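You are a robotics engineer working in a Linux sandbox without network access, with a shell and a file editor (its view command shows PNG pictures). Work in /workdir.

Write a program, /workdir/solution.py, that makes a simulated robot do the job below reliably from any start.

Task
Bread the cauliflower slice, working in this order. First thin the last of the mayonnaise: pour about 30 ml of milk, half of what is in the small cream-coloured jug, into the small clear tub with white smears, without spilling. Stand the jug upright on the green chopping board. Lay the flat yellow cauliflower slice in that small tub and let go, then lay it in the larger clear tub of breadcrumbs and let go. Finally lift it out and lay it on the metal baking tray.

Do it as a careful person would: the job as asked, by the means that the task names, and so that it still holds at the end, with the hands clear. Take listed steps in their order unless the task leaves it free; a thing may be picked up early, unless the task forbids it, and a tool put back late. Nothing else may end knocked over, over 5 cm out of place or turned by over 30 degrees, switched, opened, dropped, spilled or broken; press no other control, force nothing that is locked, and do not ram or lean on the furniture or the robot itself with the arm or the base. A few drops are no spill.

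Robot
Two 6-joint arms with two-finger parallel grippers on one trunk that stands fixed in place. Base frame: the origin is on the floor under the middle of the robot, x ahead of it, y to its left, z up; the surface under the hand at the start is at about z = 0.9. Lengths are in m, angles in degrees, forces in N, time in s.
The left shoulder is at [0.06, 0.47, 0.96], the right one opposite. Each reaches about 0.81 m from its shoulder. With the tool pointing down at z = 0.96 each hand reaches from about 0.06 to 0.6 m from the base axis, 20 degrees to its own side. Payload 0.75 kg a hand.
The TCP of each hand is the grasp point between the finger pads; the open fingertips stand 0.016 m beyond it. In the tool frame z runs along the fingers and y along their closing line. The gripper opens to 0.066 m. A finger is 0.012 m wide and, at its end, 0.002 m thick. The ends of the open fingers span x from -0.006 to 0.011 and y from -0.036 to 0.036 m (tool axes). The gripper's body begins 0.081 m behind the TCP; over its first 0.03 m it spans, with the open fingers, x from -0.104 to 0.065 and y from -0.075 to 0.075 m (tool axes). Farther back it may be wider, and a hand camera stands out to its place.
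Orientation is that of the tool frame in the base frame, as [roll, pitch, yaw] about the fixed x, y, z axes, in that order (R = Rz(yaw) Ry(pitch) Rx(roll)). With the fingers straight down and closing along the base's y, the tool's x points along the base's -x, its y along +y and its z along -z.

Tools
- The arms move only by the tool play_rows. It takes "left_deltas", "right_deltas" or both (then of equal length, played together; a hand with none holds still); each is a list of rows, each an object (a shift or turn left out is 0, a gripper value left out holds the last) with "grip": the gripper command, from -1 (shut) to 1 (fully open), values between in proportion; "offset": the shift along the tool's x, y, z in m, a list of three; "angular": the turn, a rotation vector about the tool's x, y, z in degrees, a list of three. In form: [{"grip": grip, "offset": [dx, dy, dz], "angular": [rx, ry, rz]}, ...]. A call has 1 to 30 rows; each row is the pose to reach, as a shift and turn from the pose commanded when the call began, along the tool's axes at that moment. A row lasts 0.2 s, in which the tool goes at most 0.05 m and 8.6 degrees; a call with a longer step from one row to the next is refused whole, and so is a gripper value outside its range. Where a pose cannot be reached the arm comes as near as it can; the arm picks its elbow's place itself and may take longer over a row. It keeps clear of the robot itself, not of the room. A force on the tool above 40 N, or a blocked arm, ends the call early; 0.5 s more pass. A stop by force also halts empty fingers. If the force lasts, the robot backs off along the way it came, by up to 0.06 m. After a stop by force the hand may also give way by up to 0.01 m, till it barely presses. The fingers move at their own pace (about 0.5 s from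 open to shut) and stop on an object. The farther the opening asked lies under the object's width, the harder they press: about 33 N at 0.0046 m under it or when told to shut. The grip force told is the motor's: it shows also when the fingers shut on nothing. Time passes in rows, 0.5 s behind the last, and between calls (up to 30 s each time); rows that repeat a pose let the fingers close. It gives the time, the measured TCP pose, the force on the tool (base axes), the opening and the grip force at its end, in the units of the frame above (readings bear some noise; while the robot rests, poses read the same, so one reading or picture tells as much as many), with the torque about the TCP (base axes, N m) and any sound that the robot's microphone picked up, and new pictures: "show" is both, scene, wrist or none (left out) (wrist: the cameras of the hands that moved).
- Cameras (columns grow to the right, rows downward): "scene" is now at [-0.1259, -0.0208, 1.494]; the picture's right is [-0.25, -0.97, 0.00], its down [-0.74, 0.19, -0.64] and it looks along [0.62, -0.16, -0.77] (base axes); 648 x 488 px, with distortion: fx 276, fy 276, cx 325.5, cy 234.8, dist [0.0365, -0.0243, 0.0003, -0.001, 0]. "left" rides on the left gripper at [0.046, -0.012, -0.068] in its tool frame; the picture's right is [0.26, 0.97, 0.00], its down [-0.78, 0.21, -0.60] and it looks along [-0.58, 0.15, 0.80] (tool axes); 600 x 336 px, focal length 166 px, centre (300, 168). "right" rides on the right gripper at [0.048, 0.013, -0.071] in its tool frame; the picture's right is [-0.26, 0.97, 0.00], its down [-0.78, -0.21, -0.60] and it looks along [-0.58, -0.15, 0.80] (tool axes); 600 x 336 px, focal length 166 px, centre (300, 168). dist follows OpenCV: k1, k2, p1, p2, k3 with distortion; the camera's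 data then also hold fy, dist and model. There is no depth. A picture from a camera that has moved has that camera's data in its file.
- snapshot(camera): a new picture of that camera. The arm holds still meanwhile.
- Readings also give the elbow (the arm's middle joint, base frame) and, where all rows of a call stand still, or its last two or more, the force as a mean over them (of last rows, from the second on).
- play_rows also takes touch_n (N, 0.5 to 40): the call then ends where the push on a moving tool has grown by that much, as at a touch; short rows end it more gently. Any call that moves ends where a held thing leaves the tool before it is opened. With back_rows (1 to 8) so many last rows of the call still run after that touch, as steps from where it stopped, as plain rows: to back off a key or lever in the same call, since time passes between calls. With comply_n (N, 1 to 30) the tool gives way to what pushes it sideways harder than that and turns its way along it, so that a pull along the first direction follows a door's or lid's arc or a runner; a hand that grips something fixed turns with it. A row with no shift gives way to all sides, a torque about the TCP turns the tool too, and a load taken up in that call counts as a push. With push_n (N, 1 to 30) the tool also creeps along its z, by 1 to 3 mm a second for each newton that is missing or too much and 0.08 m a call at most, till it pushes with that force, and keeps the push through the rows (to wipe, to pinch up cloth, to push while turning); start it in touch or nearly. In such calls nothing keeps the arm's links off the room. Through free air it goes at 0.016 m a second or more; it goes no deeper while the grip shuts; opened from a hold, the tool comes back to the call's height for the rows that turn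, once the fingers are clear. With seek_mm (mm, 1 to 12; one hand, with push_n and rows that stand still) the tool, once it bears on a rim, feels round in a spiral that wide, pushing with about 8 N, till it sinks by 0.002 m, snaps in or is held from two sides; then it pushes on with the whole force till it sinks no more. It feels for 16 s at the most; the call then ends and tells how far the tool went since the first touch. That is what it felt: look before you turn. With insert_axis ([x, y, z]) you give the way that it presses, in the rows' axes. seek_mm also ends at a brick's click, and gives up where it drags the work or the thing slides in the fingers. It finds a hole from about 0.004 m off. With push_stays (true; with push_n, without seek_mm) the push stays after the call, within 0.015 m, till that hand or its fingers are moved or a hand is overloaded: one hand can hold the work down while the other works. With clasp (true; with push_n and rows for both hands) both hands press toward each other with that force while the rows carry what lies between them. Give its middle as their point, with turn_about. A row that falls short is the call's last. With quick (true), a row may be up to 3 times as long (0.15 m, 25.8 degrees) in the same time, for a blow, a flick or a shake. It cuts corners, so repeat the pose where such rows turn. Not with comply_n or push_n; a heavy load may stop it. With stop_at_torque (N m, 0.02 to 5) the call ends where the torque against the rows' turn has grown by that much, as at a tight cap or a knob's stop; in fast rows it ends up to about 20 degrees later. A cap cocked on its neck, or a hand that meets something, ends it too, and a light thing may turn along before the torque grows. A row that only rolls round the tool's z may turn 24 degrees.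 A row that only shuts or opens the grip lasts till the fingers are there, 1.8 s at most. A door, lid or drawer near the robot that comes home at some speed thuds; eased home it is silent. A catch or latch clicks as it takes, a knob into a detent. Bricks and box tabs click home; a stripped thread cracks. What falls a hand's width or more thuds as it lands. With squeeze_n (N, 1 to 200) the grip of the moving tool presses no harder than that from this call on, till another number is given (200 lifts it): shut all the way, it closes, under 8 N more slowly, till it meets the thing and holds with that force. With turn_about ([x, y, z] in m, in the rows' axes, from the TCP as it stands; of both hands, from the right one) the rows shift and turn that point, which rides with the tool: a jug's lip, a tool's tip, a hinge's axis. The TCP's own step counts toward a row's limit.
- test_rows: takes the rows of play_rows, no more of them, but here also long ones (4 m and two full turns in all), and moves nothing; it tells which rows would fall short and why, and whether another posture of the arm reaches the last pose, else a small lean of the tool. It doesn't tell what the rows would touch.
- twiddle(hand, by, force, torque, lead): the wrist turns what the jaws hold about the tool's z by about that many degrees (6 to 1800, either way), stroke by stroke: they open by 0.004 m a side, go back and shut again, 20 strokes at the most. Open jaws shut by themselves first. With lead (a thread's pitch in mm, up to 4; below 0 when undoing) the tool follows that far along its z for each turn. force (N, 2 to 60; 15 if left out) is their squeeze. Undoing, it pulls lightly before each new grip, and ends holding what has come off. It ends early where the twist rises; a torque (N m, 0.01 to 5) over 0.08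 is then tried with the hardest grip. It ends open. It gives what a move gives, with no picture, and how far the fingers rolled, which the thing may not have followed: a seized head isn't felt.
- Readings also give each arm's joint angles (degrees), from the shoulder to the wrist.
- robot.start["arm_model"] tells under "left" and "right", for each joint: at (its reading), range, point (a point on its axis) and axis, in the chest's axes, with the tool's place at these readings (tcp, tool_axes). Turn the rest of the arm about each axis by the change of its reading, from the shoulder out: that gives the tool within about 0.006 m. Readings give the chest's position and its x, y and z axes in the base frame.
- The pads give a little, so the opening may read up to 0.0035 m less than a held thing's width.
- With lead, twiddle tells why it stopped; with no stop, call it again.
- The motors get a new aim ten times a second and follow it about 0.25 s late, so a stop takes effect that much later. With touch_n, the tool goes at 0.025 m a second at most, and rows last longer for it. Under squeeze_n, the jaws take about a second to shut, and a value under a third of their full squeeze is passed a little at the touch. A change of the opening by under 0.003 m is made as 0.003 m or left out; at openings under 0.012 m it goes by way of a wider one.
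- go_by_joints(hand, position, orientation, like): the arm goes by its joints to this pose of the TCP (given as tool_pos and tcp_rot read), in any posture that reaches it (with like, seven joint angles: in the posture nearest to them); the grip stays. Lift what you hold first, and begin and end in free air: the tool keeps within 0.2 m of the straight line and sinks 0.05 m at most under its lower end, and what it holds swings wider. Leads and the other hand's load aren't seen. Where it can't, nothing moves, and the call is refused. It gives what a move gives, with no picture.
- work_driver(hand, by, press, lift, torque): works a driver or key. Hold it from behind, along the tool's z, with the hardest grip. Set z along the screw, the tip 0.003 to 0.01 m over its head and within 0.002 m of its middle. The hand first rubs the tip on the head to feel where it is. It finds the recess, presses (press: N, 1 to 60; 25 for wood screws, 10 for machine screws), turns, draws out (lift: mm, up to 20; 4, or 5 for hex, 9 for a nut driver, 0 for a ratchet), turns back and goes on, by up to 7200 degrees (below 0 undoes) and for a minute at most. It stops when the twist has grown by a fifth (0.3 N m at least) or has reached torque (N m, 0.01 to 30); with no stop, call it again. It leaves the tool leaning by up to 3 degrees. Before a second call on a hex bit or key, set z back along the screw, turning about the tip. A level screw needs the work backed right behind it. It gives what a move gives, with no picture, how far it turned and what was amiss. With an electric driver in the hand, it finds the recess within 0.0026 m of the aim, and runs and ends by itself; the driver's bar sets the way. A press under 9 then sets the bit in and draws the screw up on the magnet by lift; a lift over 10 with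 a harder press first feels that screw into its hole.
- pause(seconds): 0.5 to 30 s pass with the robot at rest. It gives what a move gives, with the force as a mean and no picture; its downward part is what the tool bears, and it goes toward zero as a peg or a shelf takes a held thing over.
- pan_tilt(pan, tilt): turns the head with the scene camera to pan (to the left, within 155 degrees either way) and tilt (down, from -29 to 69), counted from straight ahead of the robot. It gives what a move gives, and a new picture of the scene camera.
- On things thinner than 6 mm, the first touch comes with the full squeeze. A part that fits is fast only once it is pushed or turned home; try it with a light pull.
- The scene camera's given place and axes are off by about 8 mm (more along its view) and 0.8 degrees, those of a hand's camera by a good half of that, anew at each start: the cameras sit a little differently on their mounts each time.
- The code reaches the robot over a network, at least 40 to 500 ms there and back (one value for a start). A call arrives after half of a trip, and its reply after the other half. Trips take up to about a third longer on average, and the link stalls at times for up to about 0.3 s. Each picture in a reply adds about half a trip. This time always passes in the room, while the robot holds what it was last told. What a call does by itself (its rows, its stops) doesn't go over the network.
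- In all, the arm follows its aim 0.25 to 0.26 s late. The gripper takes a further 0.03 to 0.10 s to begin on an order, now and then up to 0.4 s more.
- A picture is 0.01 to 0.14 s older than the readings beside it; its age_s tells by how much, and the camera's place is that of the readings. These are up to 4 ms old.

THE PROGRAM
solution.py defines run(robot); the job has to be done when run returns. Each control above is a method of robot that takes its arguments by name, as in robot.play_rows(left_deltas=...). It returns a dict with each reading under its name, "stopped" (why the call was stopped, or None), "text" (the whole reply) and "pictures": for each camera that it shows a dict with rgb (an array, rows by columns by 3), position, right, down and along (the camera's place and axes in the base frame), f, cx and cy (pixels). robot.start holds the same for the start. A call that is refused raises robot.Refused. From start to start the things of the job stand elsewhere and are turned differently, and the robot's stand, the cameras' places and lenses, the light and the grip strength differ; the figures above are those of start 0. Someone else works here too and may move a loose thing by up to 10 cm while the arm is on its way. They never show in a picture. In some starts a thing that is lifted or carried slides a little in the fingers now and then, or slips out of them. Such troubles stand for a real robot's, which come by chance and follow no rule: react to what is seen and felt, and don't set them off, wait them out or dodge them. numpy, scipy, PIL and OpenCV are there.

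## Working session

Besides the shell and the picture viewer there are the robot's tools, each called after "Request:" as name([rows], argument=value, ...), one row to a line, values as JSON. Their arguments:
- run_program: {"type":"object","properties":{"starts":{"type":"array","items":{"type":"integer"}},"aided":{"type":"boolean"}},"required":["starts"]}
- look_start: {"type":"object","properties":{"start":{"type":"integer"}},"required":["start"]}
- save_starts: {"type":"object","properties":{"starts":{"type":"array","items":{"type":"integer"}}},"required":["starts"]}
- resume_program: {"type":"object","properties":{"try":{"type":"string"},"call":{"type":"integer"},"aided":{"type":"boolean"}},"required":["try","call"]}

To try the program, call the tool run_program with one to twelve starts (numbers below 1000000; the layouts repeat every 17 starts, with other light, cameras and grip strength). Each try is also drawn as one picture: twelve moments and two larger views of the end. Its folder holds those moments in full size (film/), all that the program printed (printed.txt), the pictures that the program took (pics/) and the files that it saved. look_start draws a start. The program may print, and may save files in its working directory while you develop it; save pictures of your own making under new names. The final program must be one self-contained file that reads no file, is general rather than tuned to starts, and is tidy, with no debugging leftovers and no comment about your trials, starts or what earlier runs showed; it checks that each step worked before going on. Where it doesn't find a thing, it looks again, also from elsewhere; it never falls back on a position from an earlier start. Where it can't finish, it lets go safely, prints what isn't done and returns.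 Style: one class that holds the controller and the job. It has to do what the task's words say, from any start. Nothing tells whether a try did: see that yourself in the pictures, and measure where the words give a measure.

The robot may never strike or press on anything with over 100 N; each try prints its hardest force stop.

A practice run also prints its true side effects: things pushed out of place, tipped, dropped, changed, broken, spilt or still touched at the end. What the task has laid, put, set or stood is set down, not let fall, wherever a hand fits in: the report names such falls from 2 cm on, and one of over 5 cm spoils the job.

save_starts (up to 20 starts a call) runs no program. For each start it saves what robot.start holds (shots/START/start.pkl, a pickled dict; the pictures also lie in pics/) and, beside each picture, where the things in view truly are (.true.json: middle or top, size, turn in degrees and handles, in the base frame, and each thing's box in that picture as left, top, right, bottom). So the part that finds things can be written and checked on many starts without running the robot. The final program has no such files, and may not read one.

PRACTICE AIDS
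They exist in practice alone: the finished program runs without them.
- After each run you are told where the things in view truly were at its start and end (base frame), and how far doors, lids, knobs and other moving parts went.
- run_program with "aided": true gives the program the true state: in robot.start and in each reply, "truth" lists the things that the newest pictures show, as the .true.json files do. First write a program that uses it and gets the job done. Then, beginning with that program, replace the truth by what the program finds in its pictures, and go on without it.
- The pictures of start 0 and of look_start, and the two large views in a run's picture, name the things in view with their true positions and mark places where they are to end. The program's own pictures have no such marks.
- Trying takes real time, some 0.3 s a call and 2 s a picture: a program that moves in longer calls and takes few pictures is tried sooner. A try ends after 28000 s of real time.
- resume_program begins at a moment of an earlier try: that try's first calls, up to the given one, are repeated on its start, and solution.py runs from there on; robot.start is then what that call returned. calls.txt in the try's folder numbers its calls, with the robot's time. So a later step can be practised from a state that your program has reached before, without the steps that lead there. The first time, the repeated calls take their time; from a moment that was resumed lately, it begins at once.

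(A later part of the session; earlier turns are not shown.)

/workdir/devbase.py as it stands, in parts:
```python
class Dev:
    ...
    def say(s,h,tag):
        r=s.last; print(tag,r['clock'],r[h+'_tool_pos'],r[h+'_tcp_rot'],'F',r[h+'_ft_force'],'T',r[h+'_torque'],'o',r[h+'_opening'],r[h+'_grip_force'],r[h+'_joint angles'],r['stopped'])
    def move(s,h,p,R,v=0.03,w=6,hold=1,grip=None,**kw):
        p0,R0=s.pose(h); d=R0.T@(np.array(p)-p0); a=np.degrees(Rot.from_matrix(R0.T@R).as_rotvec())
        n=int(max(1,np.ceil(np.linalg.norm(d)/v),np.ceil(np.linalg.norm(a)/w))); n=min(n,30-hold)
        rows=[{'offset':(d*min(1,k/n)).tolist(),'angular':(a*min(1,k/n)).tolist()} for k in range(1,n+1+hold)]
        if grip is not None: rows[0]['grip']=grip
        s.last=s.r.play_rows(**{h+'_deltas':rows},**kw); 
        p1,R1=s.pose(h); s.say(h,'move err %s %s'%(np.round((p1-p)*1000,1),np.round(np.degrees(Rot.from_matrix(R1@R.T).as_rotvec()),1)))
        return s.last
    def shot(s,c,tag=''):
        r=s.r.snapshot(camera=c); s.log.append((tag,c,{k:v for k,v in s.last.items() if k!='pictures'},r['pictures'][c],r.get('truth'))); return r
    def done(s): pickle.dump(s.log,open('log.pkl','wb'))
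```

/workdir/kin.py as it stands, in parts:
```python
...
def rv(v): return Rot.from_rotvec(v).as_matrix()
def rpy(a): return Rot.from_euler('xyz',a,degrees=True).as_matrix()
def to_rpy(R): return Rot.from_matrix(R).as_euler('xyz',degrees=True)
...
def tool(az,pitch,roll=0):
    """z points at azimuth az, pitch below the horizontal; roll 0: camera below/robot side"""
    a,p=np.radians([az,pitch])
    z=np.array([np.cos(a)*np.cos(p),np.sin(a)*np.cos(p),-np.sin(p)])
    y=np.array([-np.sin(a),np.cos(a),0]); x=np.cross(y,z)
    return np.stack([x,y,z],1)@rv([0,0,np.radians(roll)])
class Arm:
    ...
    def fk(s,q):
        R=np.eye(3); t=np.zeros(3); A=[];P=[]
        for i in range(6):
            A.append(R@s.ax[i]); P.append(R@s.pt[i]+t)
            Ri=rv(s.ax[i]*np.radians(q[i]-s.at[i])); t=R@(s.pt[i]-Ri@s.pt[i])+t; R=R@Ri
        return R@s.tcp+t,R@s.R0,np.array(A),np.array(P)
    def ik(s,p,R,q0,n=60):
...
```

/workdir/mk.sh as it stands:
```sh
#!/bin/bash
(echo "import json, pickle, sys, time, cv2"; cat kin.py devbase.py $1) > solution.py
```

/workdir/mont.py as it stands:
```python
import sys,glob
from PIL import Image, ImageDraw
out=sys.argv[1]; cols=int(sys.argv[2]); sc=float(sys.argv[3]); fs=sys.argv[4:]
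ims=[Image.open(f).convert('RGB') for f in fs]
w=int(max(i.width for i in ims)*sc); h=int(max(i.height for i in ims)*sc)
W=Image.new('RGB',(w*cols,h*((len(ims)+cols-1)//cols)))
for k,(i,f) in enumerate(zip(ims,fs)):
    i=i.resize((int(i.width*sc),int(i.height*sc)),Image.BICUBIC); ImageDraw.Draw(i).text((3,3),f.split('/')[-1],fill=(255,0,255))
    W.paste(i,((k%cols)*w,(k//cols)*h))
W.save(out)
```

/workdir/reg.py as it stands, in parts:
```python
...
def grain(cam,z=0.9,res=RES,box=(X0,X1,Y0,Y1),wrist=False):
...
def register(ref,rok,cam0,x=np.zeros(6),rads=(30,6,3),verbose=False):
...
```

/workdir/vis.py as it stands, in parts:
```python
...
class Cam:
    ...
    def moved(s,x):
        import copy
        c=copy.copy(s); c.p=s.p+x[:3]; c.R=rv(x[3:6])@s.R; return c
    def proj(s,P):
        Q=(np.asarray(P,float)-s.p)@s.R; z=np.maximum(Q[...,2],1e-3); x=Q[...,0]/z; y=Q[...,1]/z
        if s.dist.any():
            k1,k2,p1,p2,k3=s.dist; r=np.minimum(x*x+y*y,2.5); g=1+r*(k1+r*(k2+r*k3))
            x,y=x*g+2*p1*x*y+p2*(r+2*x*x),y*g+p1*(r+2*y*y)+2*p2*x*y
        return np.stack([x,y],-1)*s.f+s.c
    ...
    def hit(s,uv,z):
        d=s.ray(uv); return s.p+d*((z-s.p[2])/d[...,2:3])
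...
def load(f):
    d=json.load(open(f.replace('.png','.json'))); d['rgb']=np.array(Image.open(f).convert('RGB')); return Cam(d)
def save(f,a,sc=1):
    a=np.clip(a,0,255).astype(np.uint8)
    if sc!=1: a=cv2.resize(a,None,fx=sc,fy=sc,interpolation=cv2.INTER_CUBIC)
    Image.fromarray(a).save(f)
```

View /workdir/v/a.png

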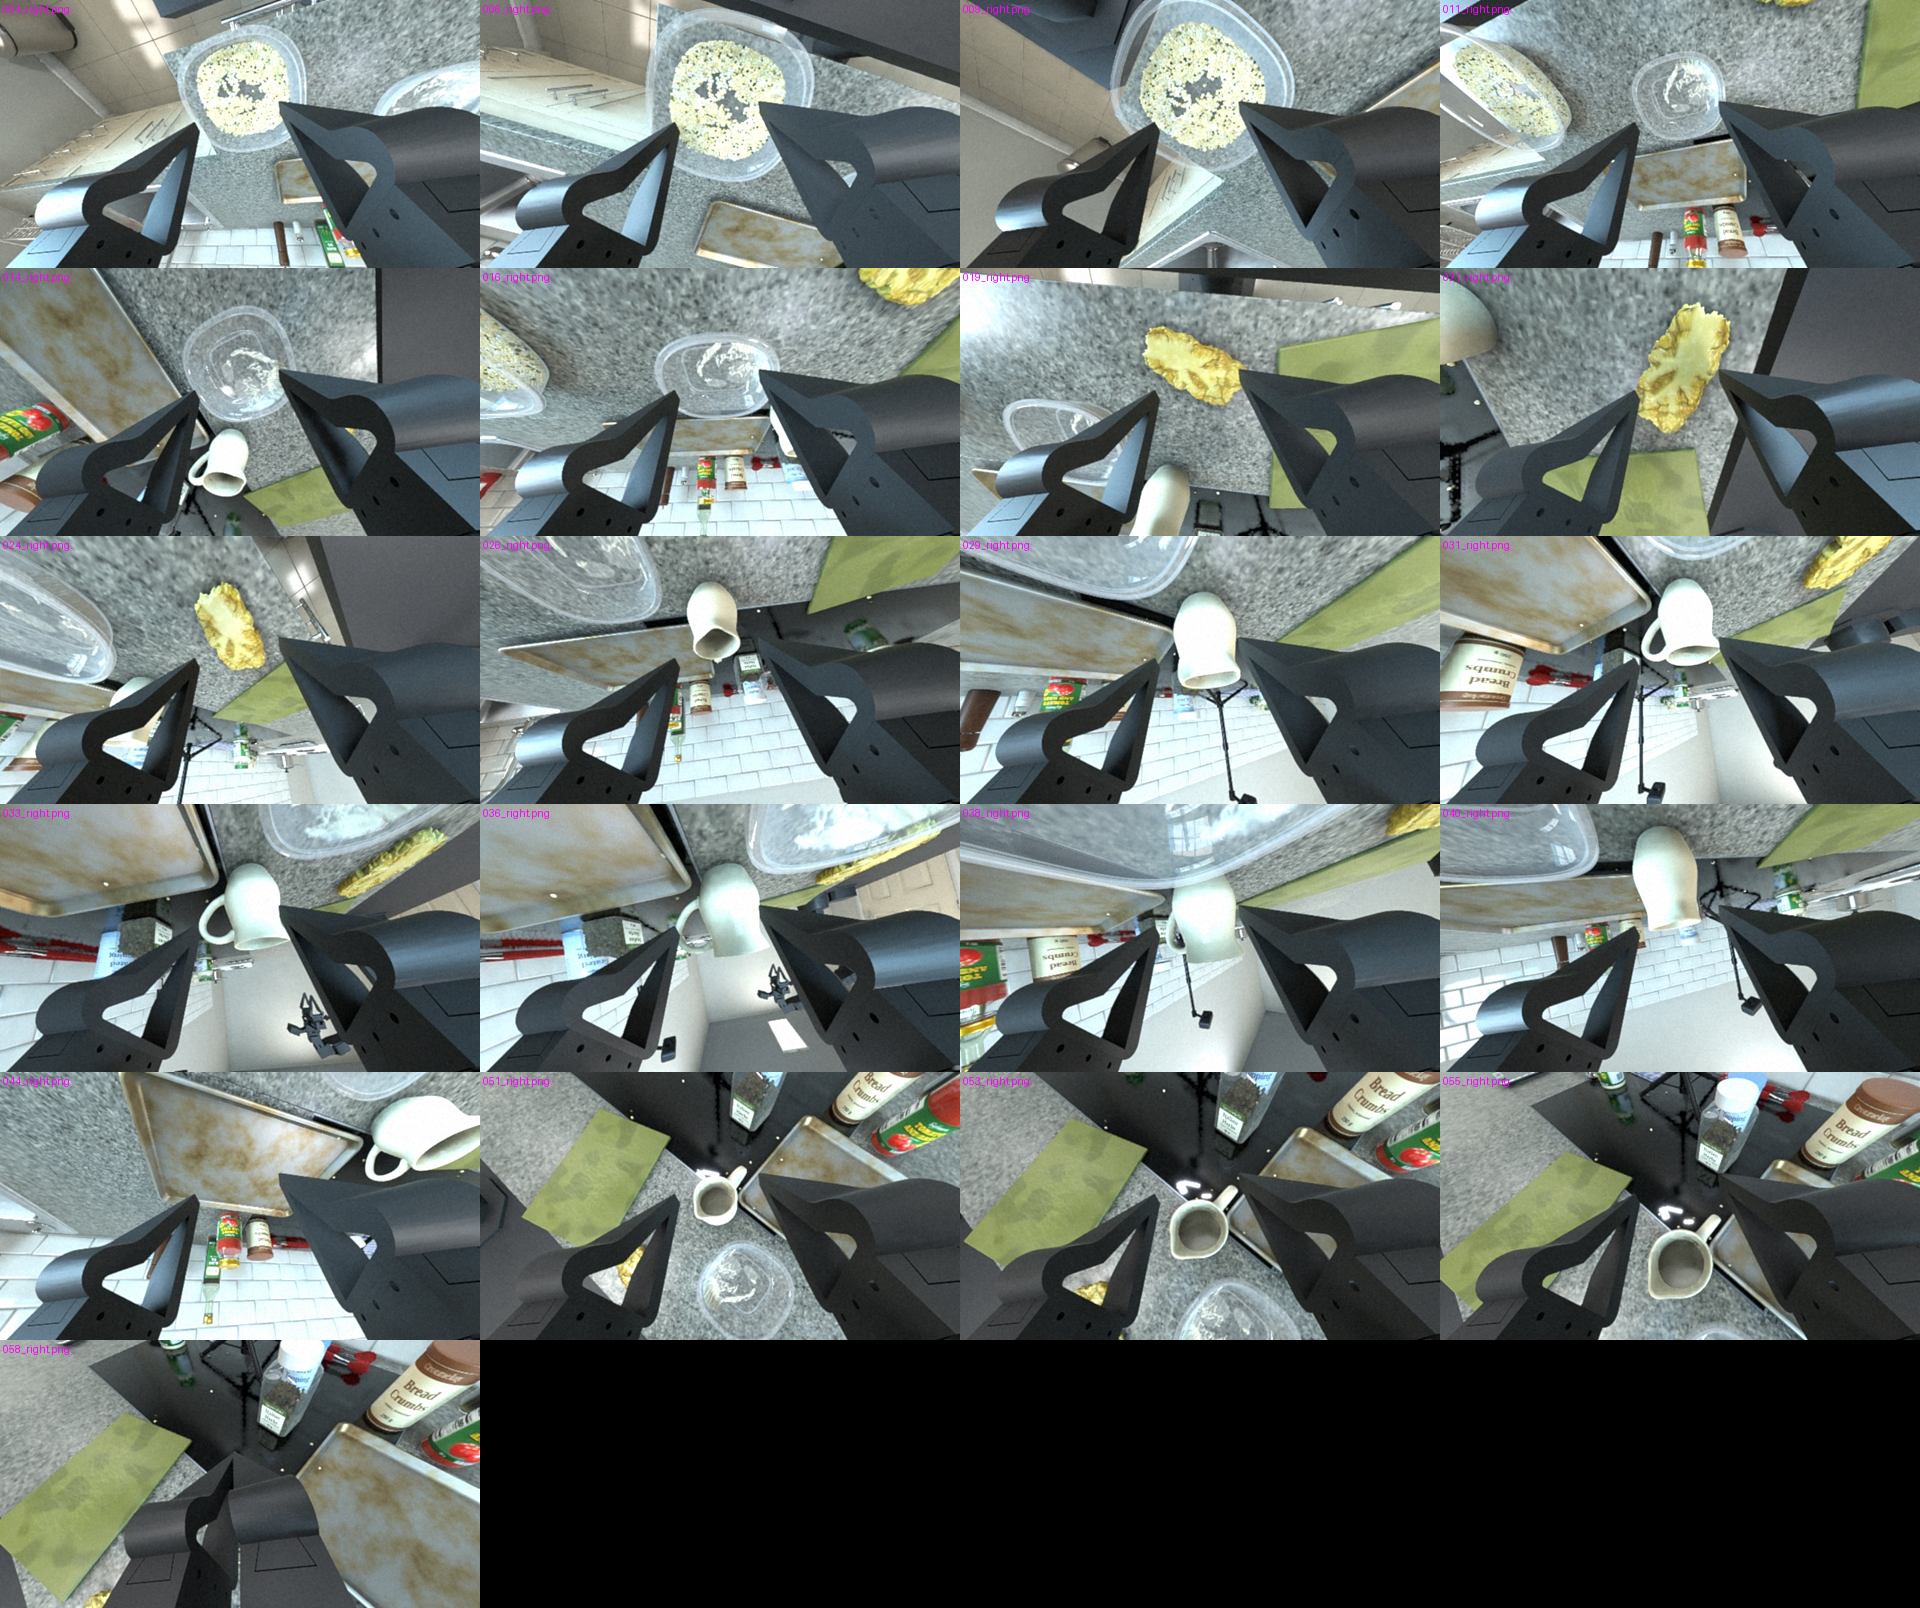

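```bash
cd /workdir; python3 -c "
from vis import *
for s in range(20):
    d=pickle.load(open(f'shots/{s}/start.pkl','rb'))
    out=[]
    for h in('right',):
        c=Cam(d['pictures'][h]); R=rpy(d[h+'_tcp_rot']); p=np.array(d[h+'_tool_pos'])
        out+= [np.round(R.T@(c.p-p),3), np.round(R.T@c.R[:,2],2), np.round(R.T@c.R[:,0],2),c.f[0],c.rgb.shape]
    sc=d['pictures']['scene']
    print(s,*out,np.round(sc['position'],2),sc['rgb'].shape)
"
python3 mont.py v/a.png 5 0.6 $(for i in $(seq 0 19); do echo shots/$i/pics/000_right.png; done)
cat > reg3.py <<'E'
from reg import *
L=pickle.load(open('runs/003_start17/log.pkl','rb'))
sc=Cam(L[0][3]); ref,rok=grain(sc); out={}
for k,(tag,cn,rd,pic,tr) in enumerate(L):
    if cn=='scene': continue
    c=Cam(pic); r=register(ref,rok,c)
    if r is None: print(k,tag,'none'); continue
    x=r[0]; R=rpy(rd['right_tcp_rot']); p=np.array(rd['right_tool_pos']); out[k]=r
    dp=c.p+x[:3]+rv(x[3:])@(p-c.p)-p
    print(k,tag,len(r[1]),'tcp',np.round(dp*1000,1),np.round(np.degrees(x[3:]),1),'tool',np.round(R.T@dp*1000,1),np.round(np.degrees(R.T@x[3:]),1),'sd',np.round(r[3][:3].max()*1000,1),round(r[4],2),np.round(rd['right_joint angles']).astype(int))
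pickle.dump(out,open('reg3.pkl','wb'))
E
python3 reg3.py
```

```text
0 [ 0.048  0.012 -0.071] [-0.58 -0.15  0.8 ] [-0.26  0.97 -0.  ] 165.6 (336, 600, 3) [-0.13 -0.02  1.49] (488, 648, 3)
1 [ 0.049  0.013 -0.071] [-0.58 -0.15  0.8 ] [-0.26  0.97 -0.  ] 165.6 (336, 600, 3) [-0.12 -0.01  1.5 ] (488, 648, 3)
2 [ 0.049  0.013 -0.071] [-0.58 -0.15  0.8 ] [-0.26  0.97 -0.  ] 165.6 (336, 600, 3) [-0.12 -0.01  1.51] (488, 648, 3)
3 [ 0.047  0.013 -0.071] [-0.58 -0.15  0.8 ] [-0.26  0.97 -0.  ] 165.6 (336, 600, 3) [-0.11  0.    1.51] (488, 648, 3)
4 [ 0.047  0.012 -0.071] [-0.58 -0.15  0.8 ] [-0.26  0.97  0.  ] 165.6 (336, 600, 3) [-0.12 -0.01  1.49] (488, 648, 3)
5 [ 0.048  0.012 -0.071] [-0.58 -0.15  0.8 ] [-0.26  0.97 -0.  ] 165.6 (336, 600, 3) [-0.11 -0.02  1.51] (488, 648, 3)
6 [ 0.048  0.013 -0.071] [-0.58 -0.15  0.8 ] [-0.26  0.97  0.  ] 165.6 (336, 600, 3) [-0.12 -0.02  1.5 ] (488, 648, 3)
7 [ 0.049  0.012 -0.071] [-0.58 -0.15  0.8 ] [-0.26  0.97 -0.  ] 165.6 (336, 600, 3) [-0.13 -0.01  1.49] (488, 648, 3)
8 [ 0.048  0.013 -0.071] [-0.58 -0.15  0.8 ] [-0.26  0.97 -0.  ] 165.6 (336, 600, 3) [-0.12 -0.02  1.5 ] (488, 648, 3)
9 [ 0.048  0.013 -0.071] [-0.58 -0.15  0.8 ] [-0.26  0.97 -0.  ] 165.6 (336, 600, 3) [-0.13 -0.03  1.5 ] (488, 648, 3)
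10 [ 0.048  0.013 -0.071] [-0.58 -0.15  0.8 ] [-0.25  0.97  0.  ] 165.6 (336, 600, 3) [-0.12 -0.02  1.5 ] (488, 648, 3)
11 [ 0.048  0.013 -0.072] [-0.58 -0.15  0.8 ] [-0.26  0.97  0.  ] 165.6 (336, 600, 3) [-0.13 -0.    1.49] (488, 648, 3)
12 [ 0.048  0.012 -0.071] [-0.58 -0.15  0.8 ] [-0.26  0.97 -0.  ] 165.6 (336, 600, 3) [-0.11 -0.01  1.51] (488, 648, 3)
13 [ 0.047  0.013 -0.071] [-0.58 -0.15  0.8 ] [-0.26  0.97  0.  ] 165.6 (336, 600, 3) [-0.13 -0.01  1.49] (488, 648, 3)
14 [ 0.047  0.013 -0.069] [-0.58 -0.15  0.8 ] [-0.26  0.97 -0.  ] 165.6 (336, 600, 3) [-0.12 -0.01  1.5 ] (488, 648, 3)
15 [ 0.048  0.013 -0.071] [-0.58 -0.15  0.8 ] [-0.25  0.97 -0.  ] 165.6 (336, 600, 3) [-0.12 -0.01  1.5 ] (488, 648, 3)
16 [ 0.048  0.012 -0.071] [-0.58 -0.15  0.8 ] [-0.26  0.97 -0.  ] 165.6 (336, 600, 3) [-0.12 -0.01  1.5 ] (488, 648, 3)
17 [ 0.048  0.013 -0.071] [-0.58 -0.15  0.8 ] [-0.26  0.97 -0.  ] 165.6 (336, 600, 3) [-0.12 -0.02  1.5 ] (488, 648, 3)
18 [ 0.048  0.014 -0.071] [-0.58 -0.15  0.8 ] [-0.26  0.97 -0.  ] 165.6 (336, 600, 3) [-0.12 -0.01  1.5 ] (488, 648, 3)
19 [ 0.048  0.013 -0.071] [-0.58 -0.15  0.8 ] [-0.26  0.97  0.  ] 165.6 (336, 600, 3) [-0.12 -0.01  1.5 ] (488, 648, 3)
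1 crumb 507 tcp [-9.   2.7  3.6] [-2.8 -1.1 -0. ] tool [ 8.9  2.6 -3.8] [ 2.8 -1.1 -0. ] sd 0.1 0.62 [  1 -26   0 111   0  94   1]
2 crumb 307 tcp [-7.5  1.3  3.4] [-3.1 -1.1  0.5] tool [ 6.4  4.8 -2.2] [3.3 0.6 0.2] sd 0.2 0.79 [  2 -12   0 110  -5  92 -28]
3 crumb 284 tcp [-5.6  3.5  1.8] [-2.7 -1.1  0.5] tool [ 6.7 -0.8 -0.6] [ 1.4 -2.6 -0.3] sd 0.2 0.45 [ -4 -10   0 107   6  92  35]
4 tub 412 tcp [-9.3  7.7 -0.6] [-1.6 -2.7 -0.2] tool [9.4 7.5 1.3] [ 1.5 -2.8  0.3] sd 0.1 0.53 [ 42  23   0  55   3 106  44]
5 tub 283 tcp [-8.1  0.9  2.9] [-2.2 -2.6  0.3] tool [ 0.9  8.1 -2.7] [3.  1.7 0.2] sd 0.1 0.64 [ 43  25   0  59  -6 103 -39]
6 tub 247 tcp [-9.2  7.9  1.6] [-1.4 -2.6  1.1] tool [ 7.   9.4 -3.6] [ 1.5 -2.4 -1.5] sd 0.1 0.45 [ 49   6   0  94 -10  70  41]
7 slice 205 tcp [-10.2   5.9  -3.2] [-1.1 -2.9 -0.4] tool [6.7 9.  5. ] [ 1.9 -2.3  0.8] sd 0.2 0.31 [ 58  50   0  27   9 113  42]
8 slice 79 tcp [-7.3 -0.3  0.1] [-1.  -3.3  0.4] tool [-2.1  7.  -0.4] [2.7 2.1 0.2] sd 0.4 0.34 [ 66  44   0  44  -7 101 -45]
9 slice 105 tcp [-10.6   2.4  -2. ] [-0.9 -2.9  1. ] tool [ 3.5 10.4  1.1] [ 2.6 -0.6 -1.8] sd 0.3 0.36 [63 15  0 86 -1 63  3]
10 jug 165 tcp [-12.6   7.9   0.4] [-1.1 -2.8  0.5] tool [ 9.8 10.  -4.9] [ 1.2 -2.5 -1.2] sd 0.2 0.51 [ 54  29   0  51 -17  79  44]
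11 jug 102 tcp [-13.5   4.   -0. ] [-1.7 -2.3  1.2] tool [ 6.1 12.1 -4. ] [ 1.6 -0.6 -2.5] sd 0.3 0.44 [44 19  0 81 -2 47  2]
12 jug 100 tcp [-11.7  -1.9  -3.4] [-2.7 -1.8  0.3] tool [ 5.9 10.8 -0.3] [ 1.8  2.2 -1.7] sd 0.3 0.49 [ 32  22   0  71  28  61 -52]
13 jug 60 tcp [-10.1  -4.   -5.8] [-3.1 -1.6 -0.1] tool [ 6.1 10.4  2.4] [ 1.1  3.2 -0.8] sd 0.4 0.46 [ 25  35   0  55  38  77 -74]
14 jug none
15 jug 22 tcp [-16.5   1.2  -5.4] [-2.6 -1.6  1.1] tool [ 8.8 14.8 -2.5] [ 0.7  1.5 -2.8] sd 1.1 0.3 [ 34  15   0 102  62  24 -76]
16 jug 56 tcp [-16.6  11.    0.2] [-0.9 -2.1  2.5] tool [ 7.3 16.  -9.3] [-0.9 -1.7 -2.8] sd 0.5 0.35 [ 56  16   0  93 -50  37  68]
17 tray 322 tcp [-10.3   1.9   0.3] [-2.4 -1.8 -0.1] tool [ 7.6  6.8 -2.5] [ 2.9 -0.4 -0.7] sd 0.2 0.47 [ 17  24   0  53   4  88 -12]
18 jugtop 334 tcp [-7.1  5.5  5.6] [-1.6 -3.1  0.6] tool [ 4.5 -8.2 -4.9] [-2.   0.9 -2.8] sd 0.1 0.59 [ 43  16   0  75   0  44 171]
19 jugtop 213 tcp [-8.8  6.1  4.7] [-1.4 -2.9  0.9] tool [ 3.9 -9.9 -4.8] [-1.5  1.  -2.9] sd 0.2 0.34 [ 44  23   0  73  -1  34 171]
20 jugtop 206 tcp [-11.6   6.1   6. ] [-1.4 -2.9  1.2] tool [  5.2 -11.6  -6.7] [-0.6  1.  -3.2] sd 0.3 0.32 [ 43  24   0  77  -2  18 172]
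22 shut 262 tcp [-10.7   6.    5.9] [-1.5 -2.8  1.3] tool [  5.3 -11.   -6.1] [-0.6  1.  -3.3] sd 0.2 0.52 [ 43  24   0  78   1  18 169]
```

View /workdir/v/a.png

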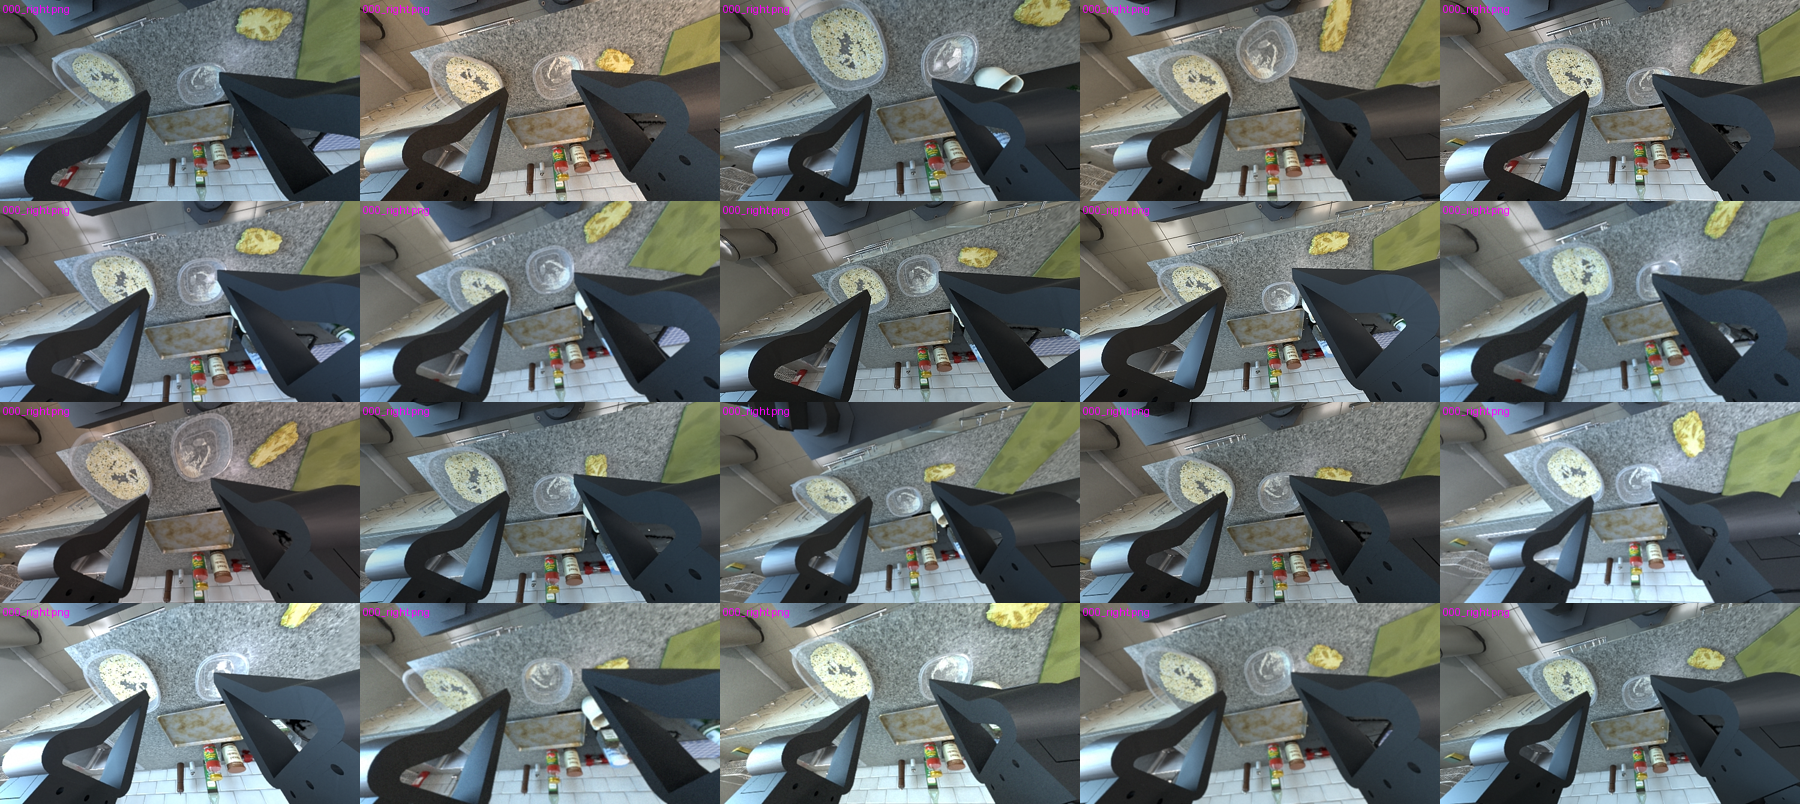

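```bash
cd /workdir
python3 -c "
from vis import *
L=pickle.load(open('runs/003_start17/log.pkl','rb'))
a=np.max([l[3]['rgb'] for l in L[1:21] if l[1]=='right'],0); m=np.median([l[3]['rgb'] for l in L[1:21] if l[1]=='right'],0)
A=cv2.resize((255*(m/255)**0.5)[100:336,160:460].astype(np.uint8),None,fx=3,fy=3,interpolation=cv2.INTER_CUBIC)
B=cv2.resize((255*(L[22][3]['rgb']/255)**0.5)[100:336,160:460].astype(np.uint8),None,fx=3,fy=3,interpolation=cv2.INTER_CUBIC)
C=[cv2.resize(L[k][3]['rgb'][y:y+150,x:x+150],None,fx=3,fy=3,interpolation=cv2.INTER_CUBIC) for k,x,y in [(13,225,55),(16,230,20),(19,230,120),(20,235,150)]]
save('v/a.png',np.vstack([np.hstack([A,B]),np.hstack(C)]))
"
```

```text
(no output)
```

View /workdir/v/a.png

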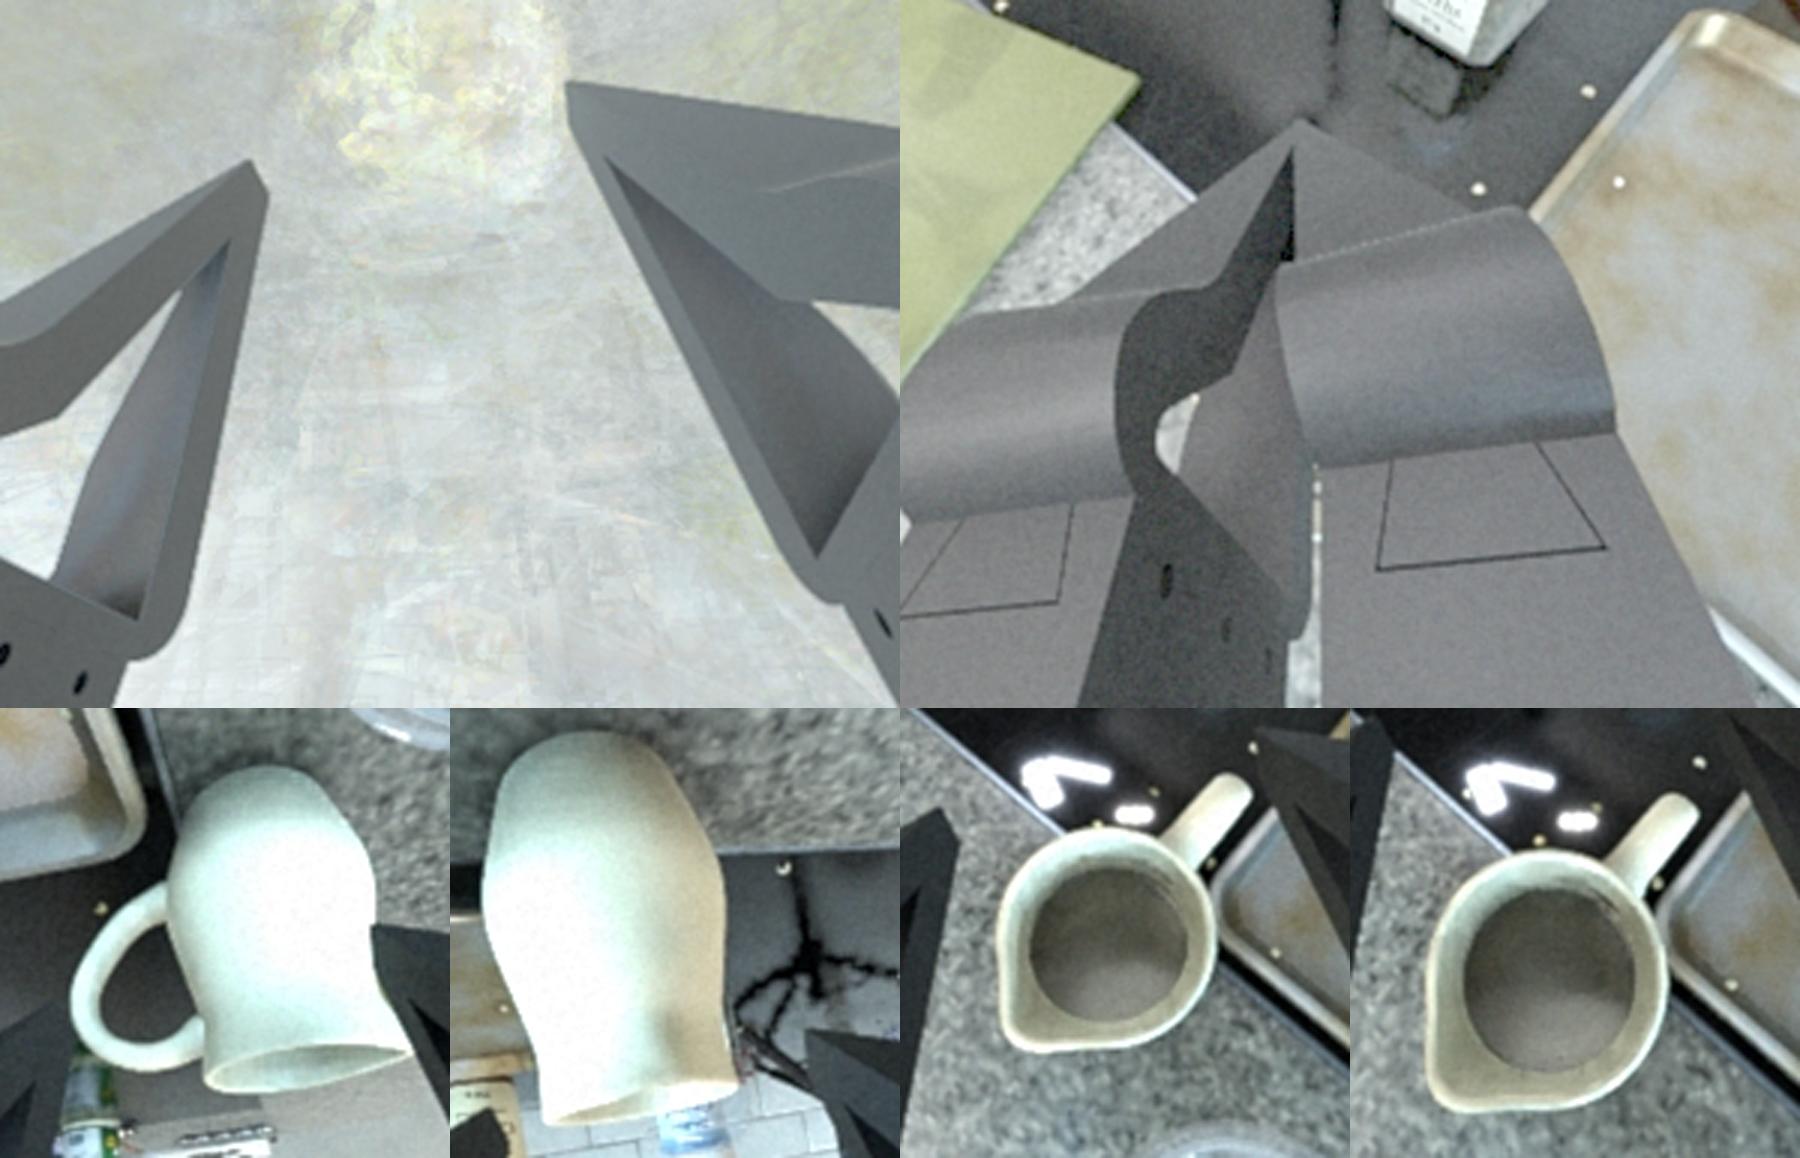

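```bash
cd /workdir; cat > ba.py <<'E'
from reg import *
from scipy.ndimage import map_coordinates
def rect_pts(cx,cy,yaw,L,W,z,n=20):
    c,s=np.cos(yaw),np.sin(yaw); t=np.linspace(-0.46,0.46,n); P=[];N=[]
    for sg in(1,-1):
        P+=[np.c_[t*L,np.full(n,sg*W/2)],np.c_[np.full(n,sg*L/2),t*W]]; N+=[np.tile([0,sg],(n,1)),np.tile([sg,0],(n,1))]
    M=np.array([[c,s],[-s,c]]); P=np.vstack(P)@M+[cx,cy]; N=np.vstack(N)@M
    return np.c_[P,np.full(len(P),z)],np.c_[N,np.zeros(len(P))]
def board_edges(cam,b):
    P,N=rect_pts(*b,0.3,0.2,0.907); rgb=cam.rgb.astype(np.float32)
    g=cv2.GaussianBlur((rgb[...,1]-rgb[...,2])/(rgb[...,1]+rgb[...,2]+30),(0,0),0.6)
    low=((cam.p-P)*N).sum(1)>0; P[low,2]=0.9
    s=np.arange(-0.03,0.03,0.0005); uv=cam.proj(P[:,None]+s[None,:,None]*N[:,None])
    v=map_coordinates(g,[uv[...,1],uv[...,0]],order=1); d=v[:,:-6]-v[:,6:]; k=d.argmax(1)+3
    return uv[np.arange(len(P)),k],P,N
if __name__=='__main__':
    L=pickle.load(open('runs/003_start17/log.pkl','rb')); G=pickle.load(open('reg3.pkl','rb'))
    sc=Cam(L[0][3]); ks=sorted(G); cams={k:Cam(L[k][3]) for k in ks}
    obs={k:(G[k][1],sc.proj(np.c_[G[k][2],np.full(len(G[k][2]),0.9)])) for k in ks}
    for k in ks:
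        uv,us=obs[k]; P=sc.hit(us,0.9); ok=(P[:,0]<0.52)&(P[:,0]>0.23)&(P[:,1]<0.08)|((P[:,1]<-0.47)&(P[:,0]>0.52)&(P[:,1]>-0.56))
        print(k,ok.sum(),end='; '); obs[k]=(uv[ok],us[ok])
    buv,BP,BN=board_edges(sc,(0.388,0.211,np.radians(16)))
    def res(x):
        s=sc.moved(x[:6]); out=[((s.hit(buv,BP[:,2:3])-BP)*BN).sum(1)/0.001,x[:3]/0.01,x[3:6]/0.015]
        for i,k in enumerate(ks):
            y=x[6+6*i:12+6*i]; out.append(((cams[k].moved(y).hit(obs[k][0],0.9)-s.hit(obs[k][1],0.9))[:,:2]/0.0005).ravel()); out.append((y-G[k][0])/0.03)
        return np.concatenate(out)
    r=least_squares(res,np.r_[np.zeros(6),np.concatenate([G[k][0] for k in ks])],loss='soft_l1',x_scale=0.01)
    x=r.x; print('\nscene',np.round(x[:3]*1000,1),np.round(np.degrees(x[3:6]),2),np.median(np.abs(r.fun)))
    out={0:sc.moved(x[:6])}
    for i,k in enumerate(ks):
        y=x[6+6*i:12+6*i]; out[k]=cams[k].moved(y); print(k,np.round(y[:3]*1000,1),np.round(np.degrees(y[3:]),1))
    pickle.dump(out,open('cams3.pkl','wb'))
E
python3 ba.py
cat > jugfit.py <<'E'
from ba import *
from scipy.interpolate import CubicSpline
C=pickle.load(open('cams3.pkl','rb'))
Z=np.array([0,0.008,0.02,0.035,0.05,0.062,0.072,0.082,0.091,0.1])
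def sil(cam,x):
    sp=CubicSpline(Z,x[2:]); z=np.linspace(0.001,0.099,50); r=sp(z); dr=sp(z,1)
    d=cam.p-[x[0],x[1],0.9]; D=np.hypot(d[0],d[1]); a0=np.arctan2(d[1],d[0])
    c=(r+dr*(d[2]-z))/D; ok=np.abs(c)<0.98; P=[];N=[];A=[]
    for sg in(1,-1):
        a=a0+sg*np.arccos(np.clip(c,-1,1)); P.append(np.c_[x[0]+r*np.cos(a),x[1]+r*np.sin(a),0.9+z]); N.append(np.c_[np.cos(a),np.sin(a),-dr]); A.append(a)
    A=np.concatenate(A); zz=np.r_[z,z]
    ok=np.r_[ok,ok]&~((np.cos(A)<-0.5)&(zz>0.078))
    return np.vstack(P),np.vstack(N),ok
def rim(x,z=0.1,i=-1):
    a=np.radians(np.linspace(-115,115,40)); N=np.c_[np.cos(a),np.sin(a),0*a]; return N*x[i]+[x[0],x[1],0.9+z],N
x=np.r_[0.498,-0.04,0.022,0.028,0.034,0.0375,0.036,0.032,0.028,0.0255,0.026,0.029]
ks=[0,5,10,11,12,13,16]
for it in range(6):
    obs=[]
    for k in ks:
        c=C[k]; P,N,ok=sil(c,x); uv=c.proj(P); n=c.proj(P+N*1e-4)-uv
        m=N@c.R; n=m[:,:2]/np.linalg.norm(m[:,:2],axis=1)[:,None]
        s=np.arange(-5+it*0.5,5.1-it*0.5,0.25); q=uv[:,None]+s[None,:,None]*n[:,None]
        v=map_coordinates(c.rgb.mean(2),[q[...,1],q[...,0]],order=1); d=v[:,:-6]-v[:,6:]; j=d.argmax(1)+3
        ok&=d.max(1)>25; obs.append((k,ok,uv+s[j][:,None]*n,n))
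    def res(x):
        return np.concatenate([((C[k].proj(sil(C[k],x)[0])-t)*n).sum(1)[ok] for k,ok,t,n in obs]+[np.diff(x[2:],3)/0.004])
    r=least_squares(res,x,loss='cauchy',f_scale=0.7); x=r.x
print(np.round(x,4),np.median(abs(r.fun)))
ims=[]
for k in [0,5,10,11,12,13,16,18,19,20]:
    c=C[k]; S=4 if k else 8; u=c.proj([x[0]+0.01,x[1],0.96]).round().astype(int); h=240//S
    im=cv2.resize(cv2.getRectSubPix(c.rgb,(2*h+1,2*h+1),tuple(map(float,u))),None,fx=S,fy=S,interpolation=cv2.INTER_CUBIC)[:480,:480].copy()
    P,N,ok=sil(c,x)
    for p in np.vstack([P[ok],rim(x)[0],rim(x,0,2)[0][::3]]): cv2.circle(im,tuple(((c.proj(p)-u+h+0.5)*S).astype(int)),1,(255,0,0),-1)
    ims.append(cv2.resize(im,(384,384),interpolation=cv2.INTER_AREA))
save('v/a.png',np.vstack([np.hstack(ims[:5]),np.hstack(ims[5:])]))
E
python3 jugfit.py
```

```text
1 241; 2 161; 3 64; 4 263; 5 153; 6 204; 7 185; 8 69; 9 92; 10 85; 11 42; 12 57; 13 50; 15 21; 16 21; 17 87; 18 109; 19 45; 20 15; 22 5; 
scene [ 4.8 -0.2  5.3] [0.15 0.38 0.16] 0.32380876197213304
1 [-6.3  6.9  1.9] [-2.7 -0.9  0.3]
2 [-6.3  5.6  3.8] [-2.8 -0.9  0.9]
3 [-4.5  8.4  0. ] [-2.5 -1.   0.7]
4 [-9.3 11.9 -2.3] [-1.5 -2.5 -0.1]
5 [-8.4  6.1  2.6] [-2.  -2.5  0.4]
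6 [-9.4  9.9 -1.1] [-1.3 -2.6  1.2]
7 [-11.5  10.3  -4.2] [-1.1 -2.7 -0.3]
8 [-8.7  3.3  1. ] [-0.9 -3.1  0.6]
9 [-9.6  4.1 -2.7] [-0.8 -2.7  1.2]
10 [-11.3  11.3  -2.4] [-1.2 -2.4  0.4]
11 [-11.3   6.1  -2.5] [-1.4 -2.2  1.3]
12 [-10.1   2.2  -1.8] [-2.5 -2.   0.4]
13 [-8.8  1.3 -2.8] [-2.9 -1.7  0.1]
15 [-12.2   3.6  -4.2] [-2.5 -1.6  1.4]
16 [-13.7   9.6  -2.6] [-0.6 -2.   2.6]
17 [-10.6   7.1   0.3] [-2.2 -1.5  0. ]
18 [-8.  10.5  4.4] [-1.5 -2.8  0.7]
19 [-11.3  11.1   4.5] [-1.4 -3.1  1.1]
20 [-16.2   8.2   4.1] [-0.7 -3.7  1.3]
22 [-13.4  11.1   5.8] [-1.4 -3.2  1.4]
[ 0.4981 -0.0388  0.0267  0.0304  0.034   0.0377  0.0359  0.0331  0.031
  0.03    0.0307  0.0314] 0.23783522159360132
```

View /workdir/v/a.png

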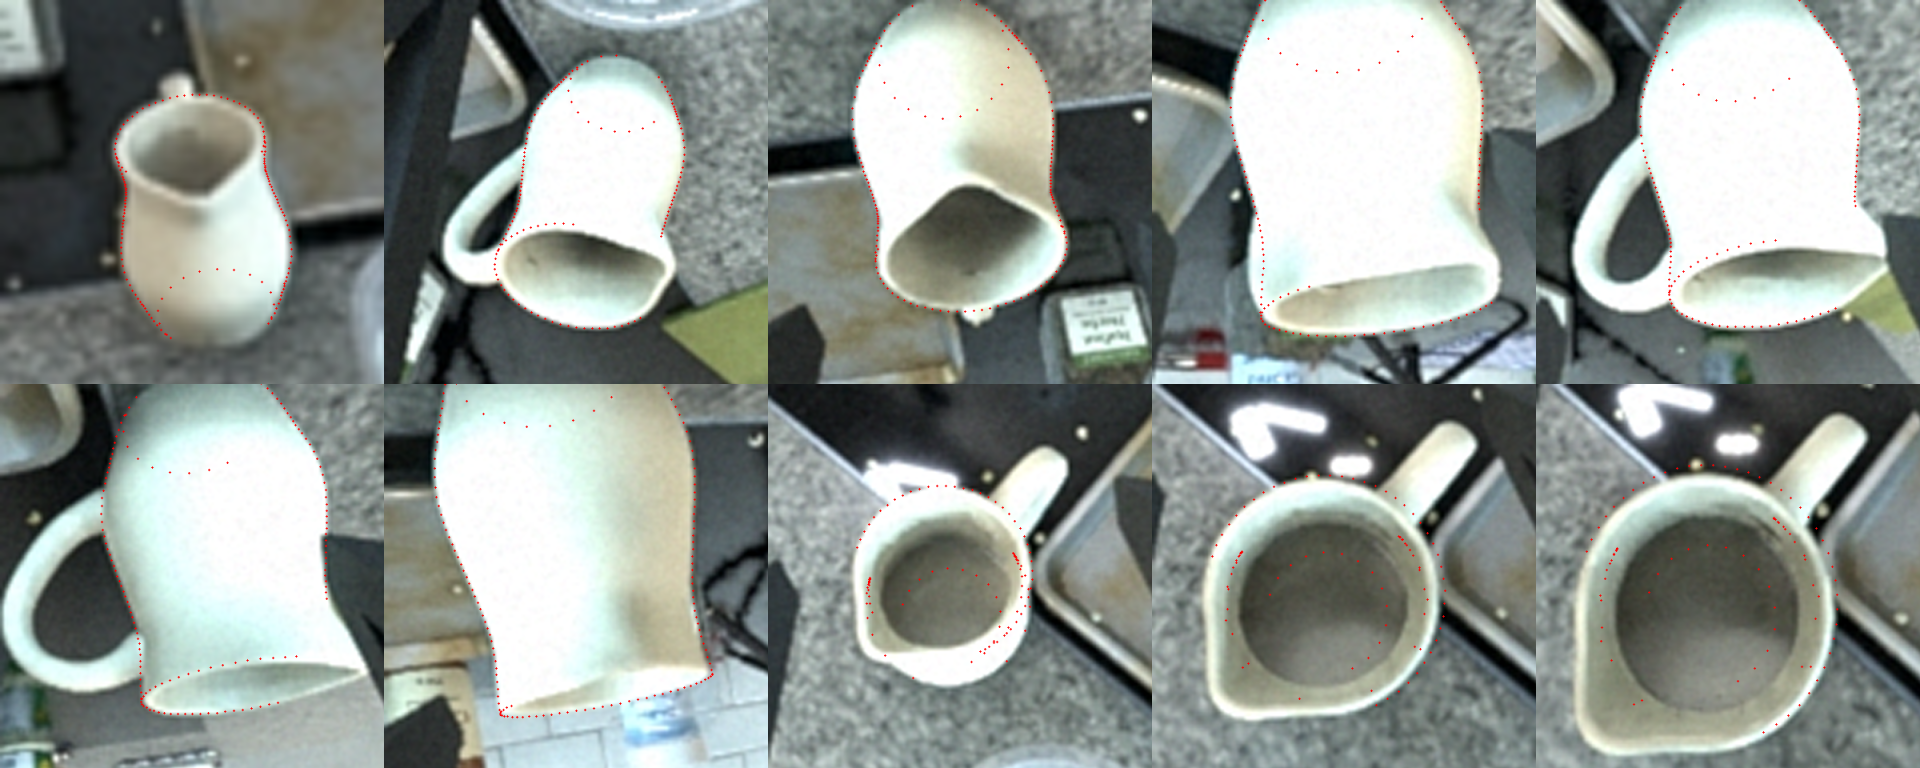

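```bash
cd /workdir
cat > e3.py <<'E'
def run(robot):
    d=Dev(robot); h='right'; A=d.arm[h]; out=[]; rng=np.random.default_rng(0)
    for p,R in [([0.42,-0.2,1.08],tool(40,55)),([0.3,-0.3,1.03],tool(0,88))]:
        p=np.array(p); d.last=robot.go_by_joints(hand=h,position=p.tolist(),orientation=to_rpy(R).tolist())
        out.append((p,R,{k:v for k,v in d.last.items() if k!='pictures'}))
        d.last=robot.pause(seconds=1); out.append((p,R,{k:v for k,v in d.last.items() if k!='pictures'}))
        q0,_=A.ik(p,R,np.array(d.last[h+'_joint angles'])[A.idx])
        seq=list(np.arange(0.4,3.1,0.4))+list(np.arange(2.6,-3.1,-0.4))+list(np.arange(-2.6,0.1,0.4))
        qs=[q0+s*np.array([1,-1,-1,1,1,1]) for s in seq]+[q0+rng.uniform(-6,6,6) for _ in range(10)]
        for q in qs:
            p1,R1=A.fk(q)[:2]; dd=R.T@(p1-p); a=np.degrees(Rot.from_matrix(R.T@R1).as_rotvec())
            n=int(max(1,np.ceil(np.linalg.norm(dd)/0.02),np.ceil(np.linalg.norm(a)/4)))
            d.last=robot.play_rows(right_deltas=[{'offset':(dd*k/n).tolist(),'angular':(a*k/n).tolist()} for k in range(1,n+1)])
            p,R=p1,R1; out.append((p,R,{k:v for k,v in d.last.items() if k!='pictures'}))
        d.last=robot.pause(seconds=2); out.append((p,R,{k:v for k,v in d.last.items() if k!='pictures'}))
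    d.move(h,[0.3,-0.3,1.03],tool(0,115))
    for g in (1,0.5,0,-0.5,-1):
        d.last=robot.play_rows(right_deltas=[{'grip':g}]*4); d.say(h,'g'); d.shot(h,'g')
    pickle.dump((robot.start,out),open('fr.pkl','wb')); d.done()
E
./mk.sh e3.py
```

```text
(no output)
```

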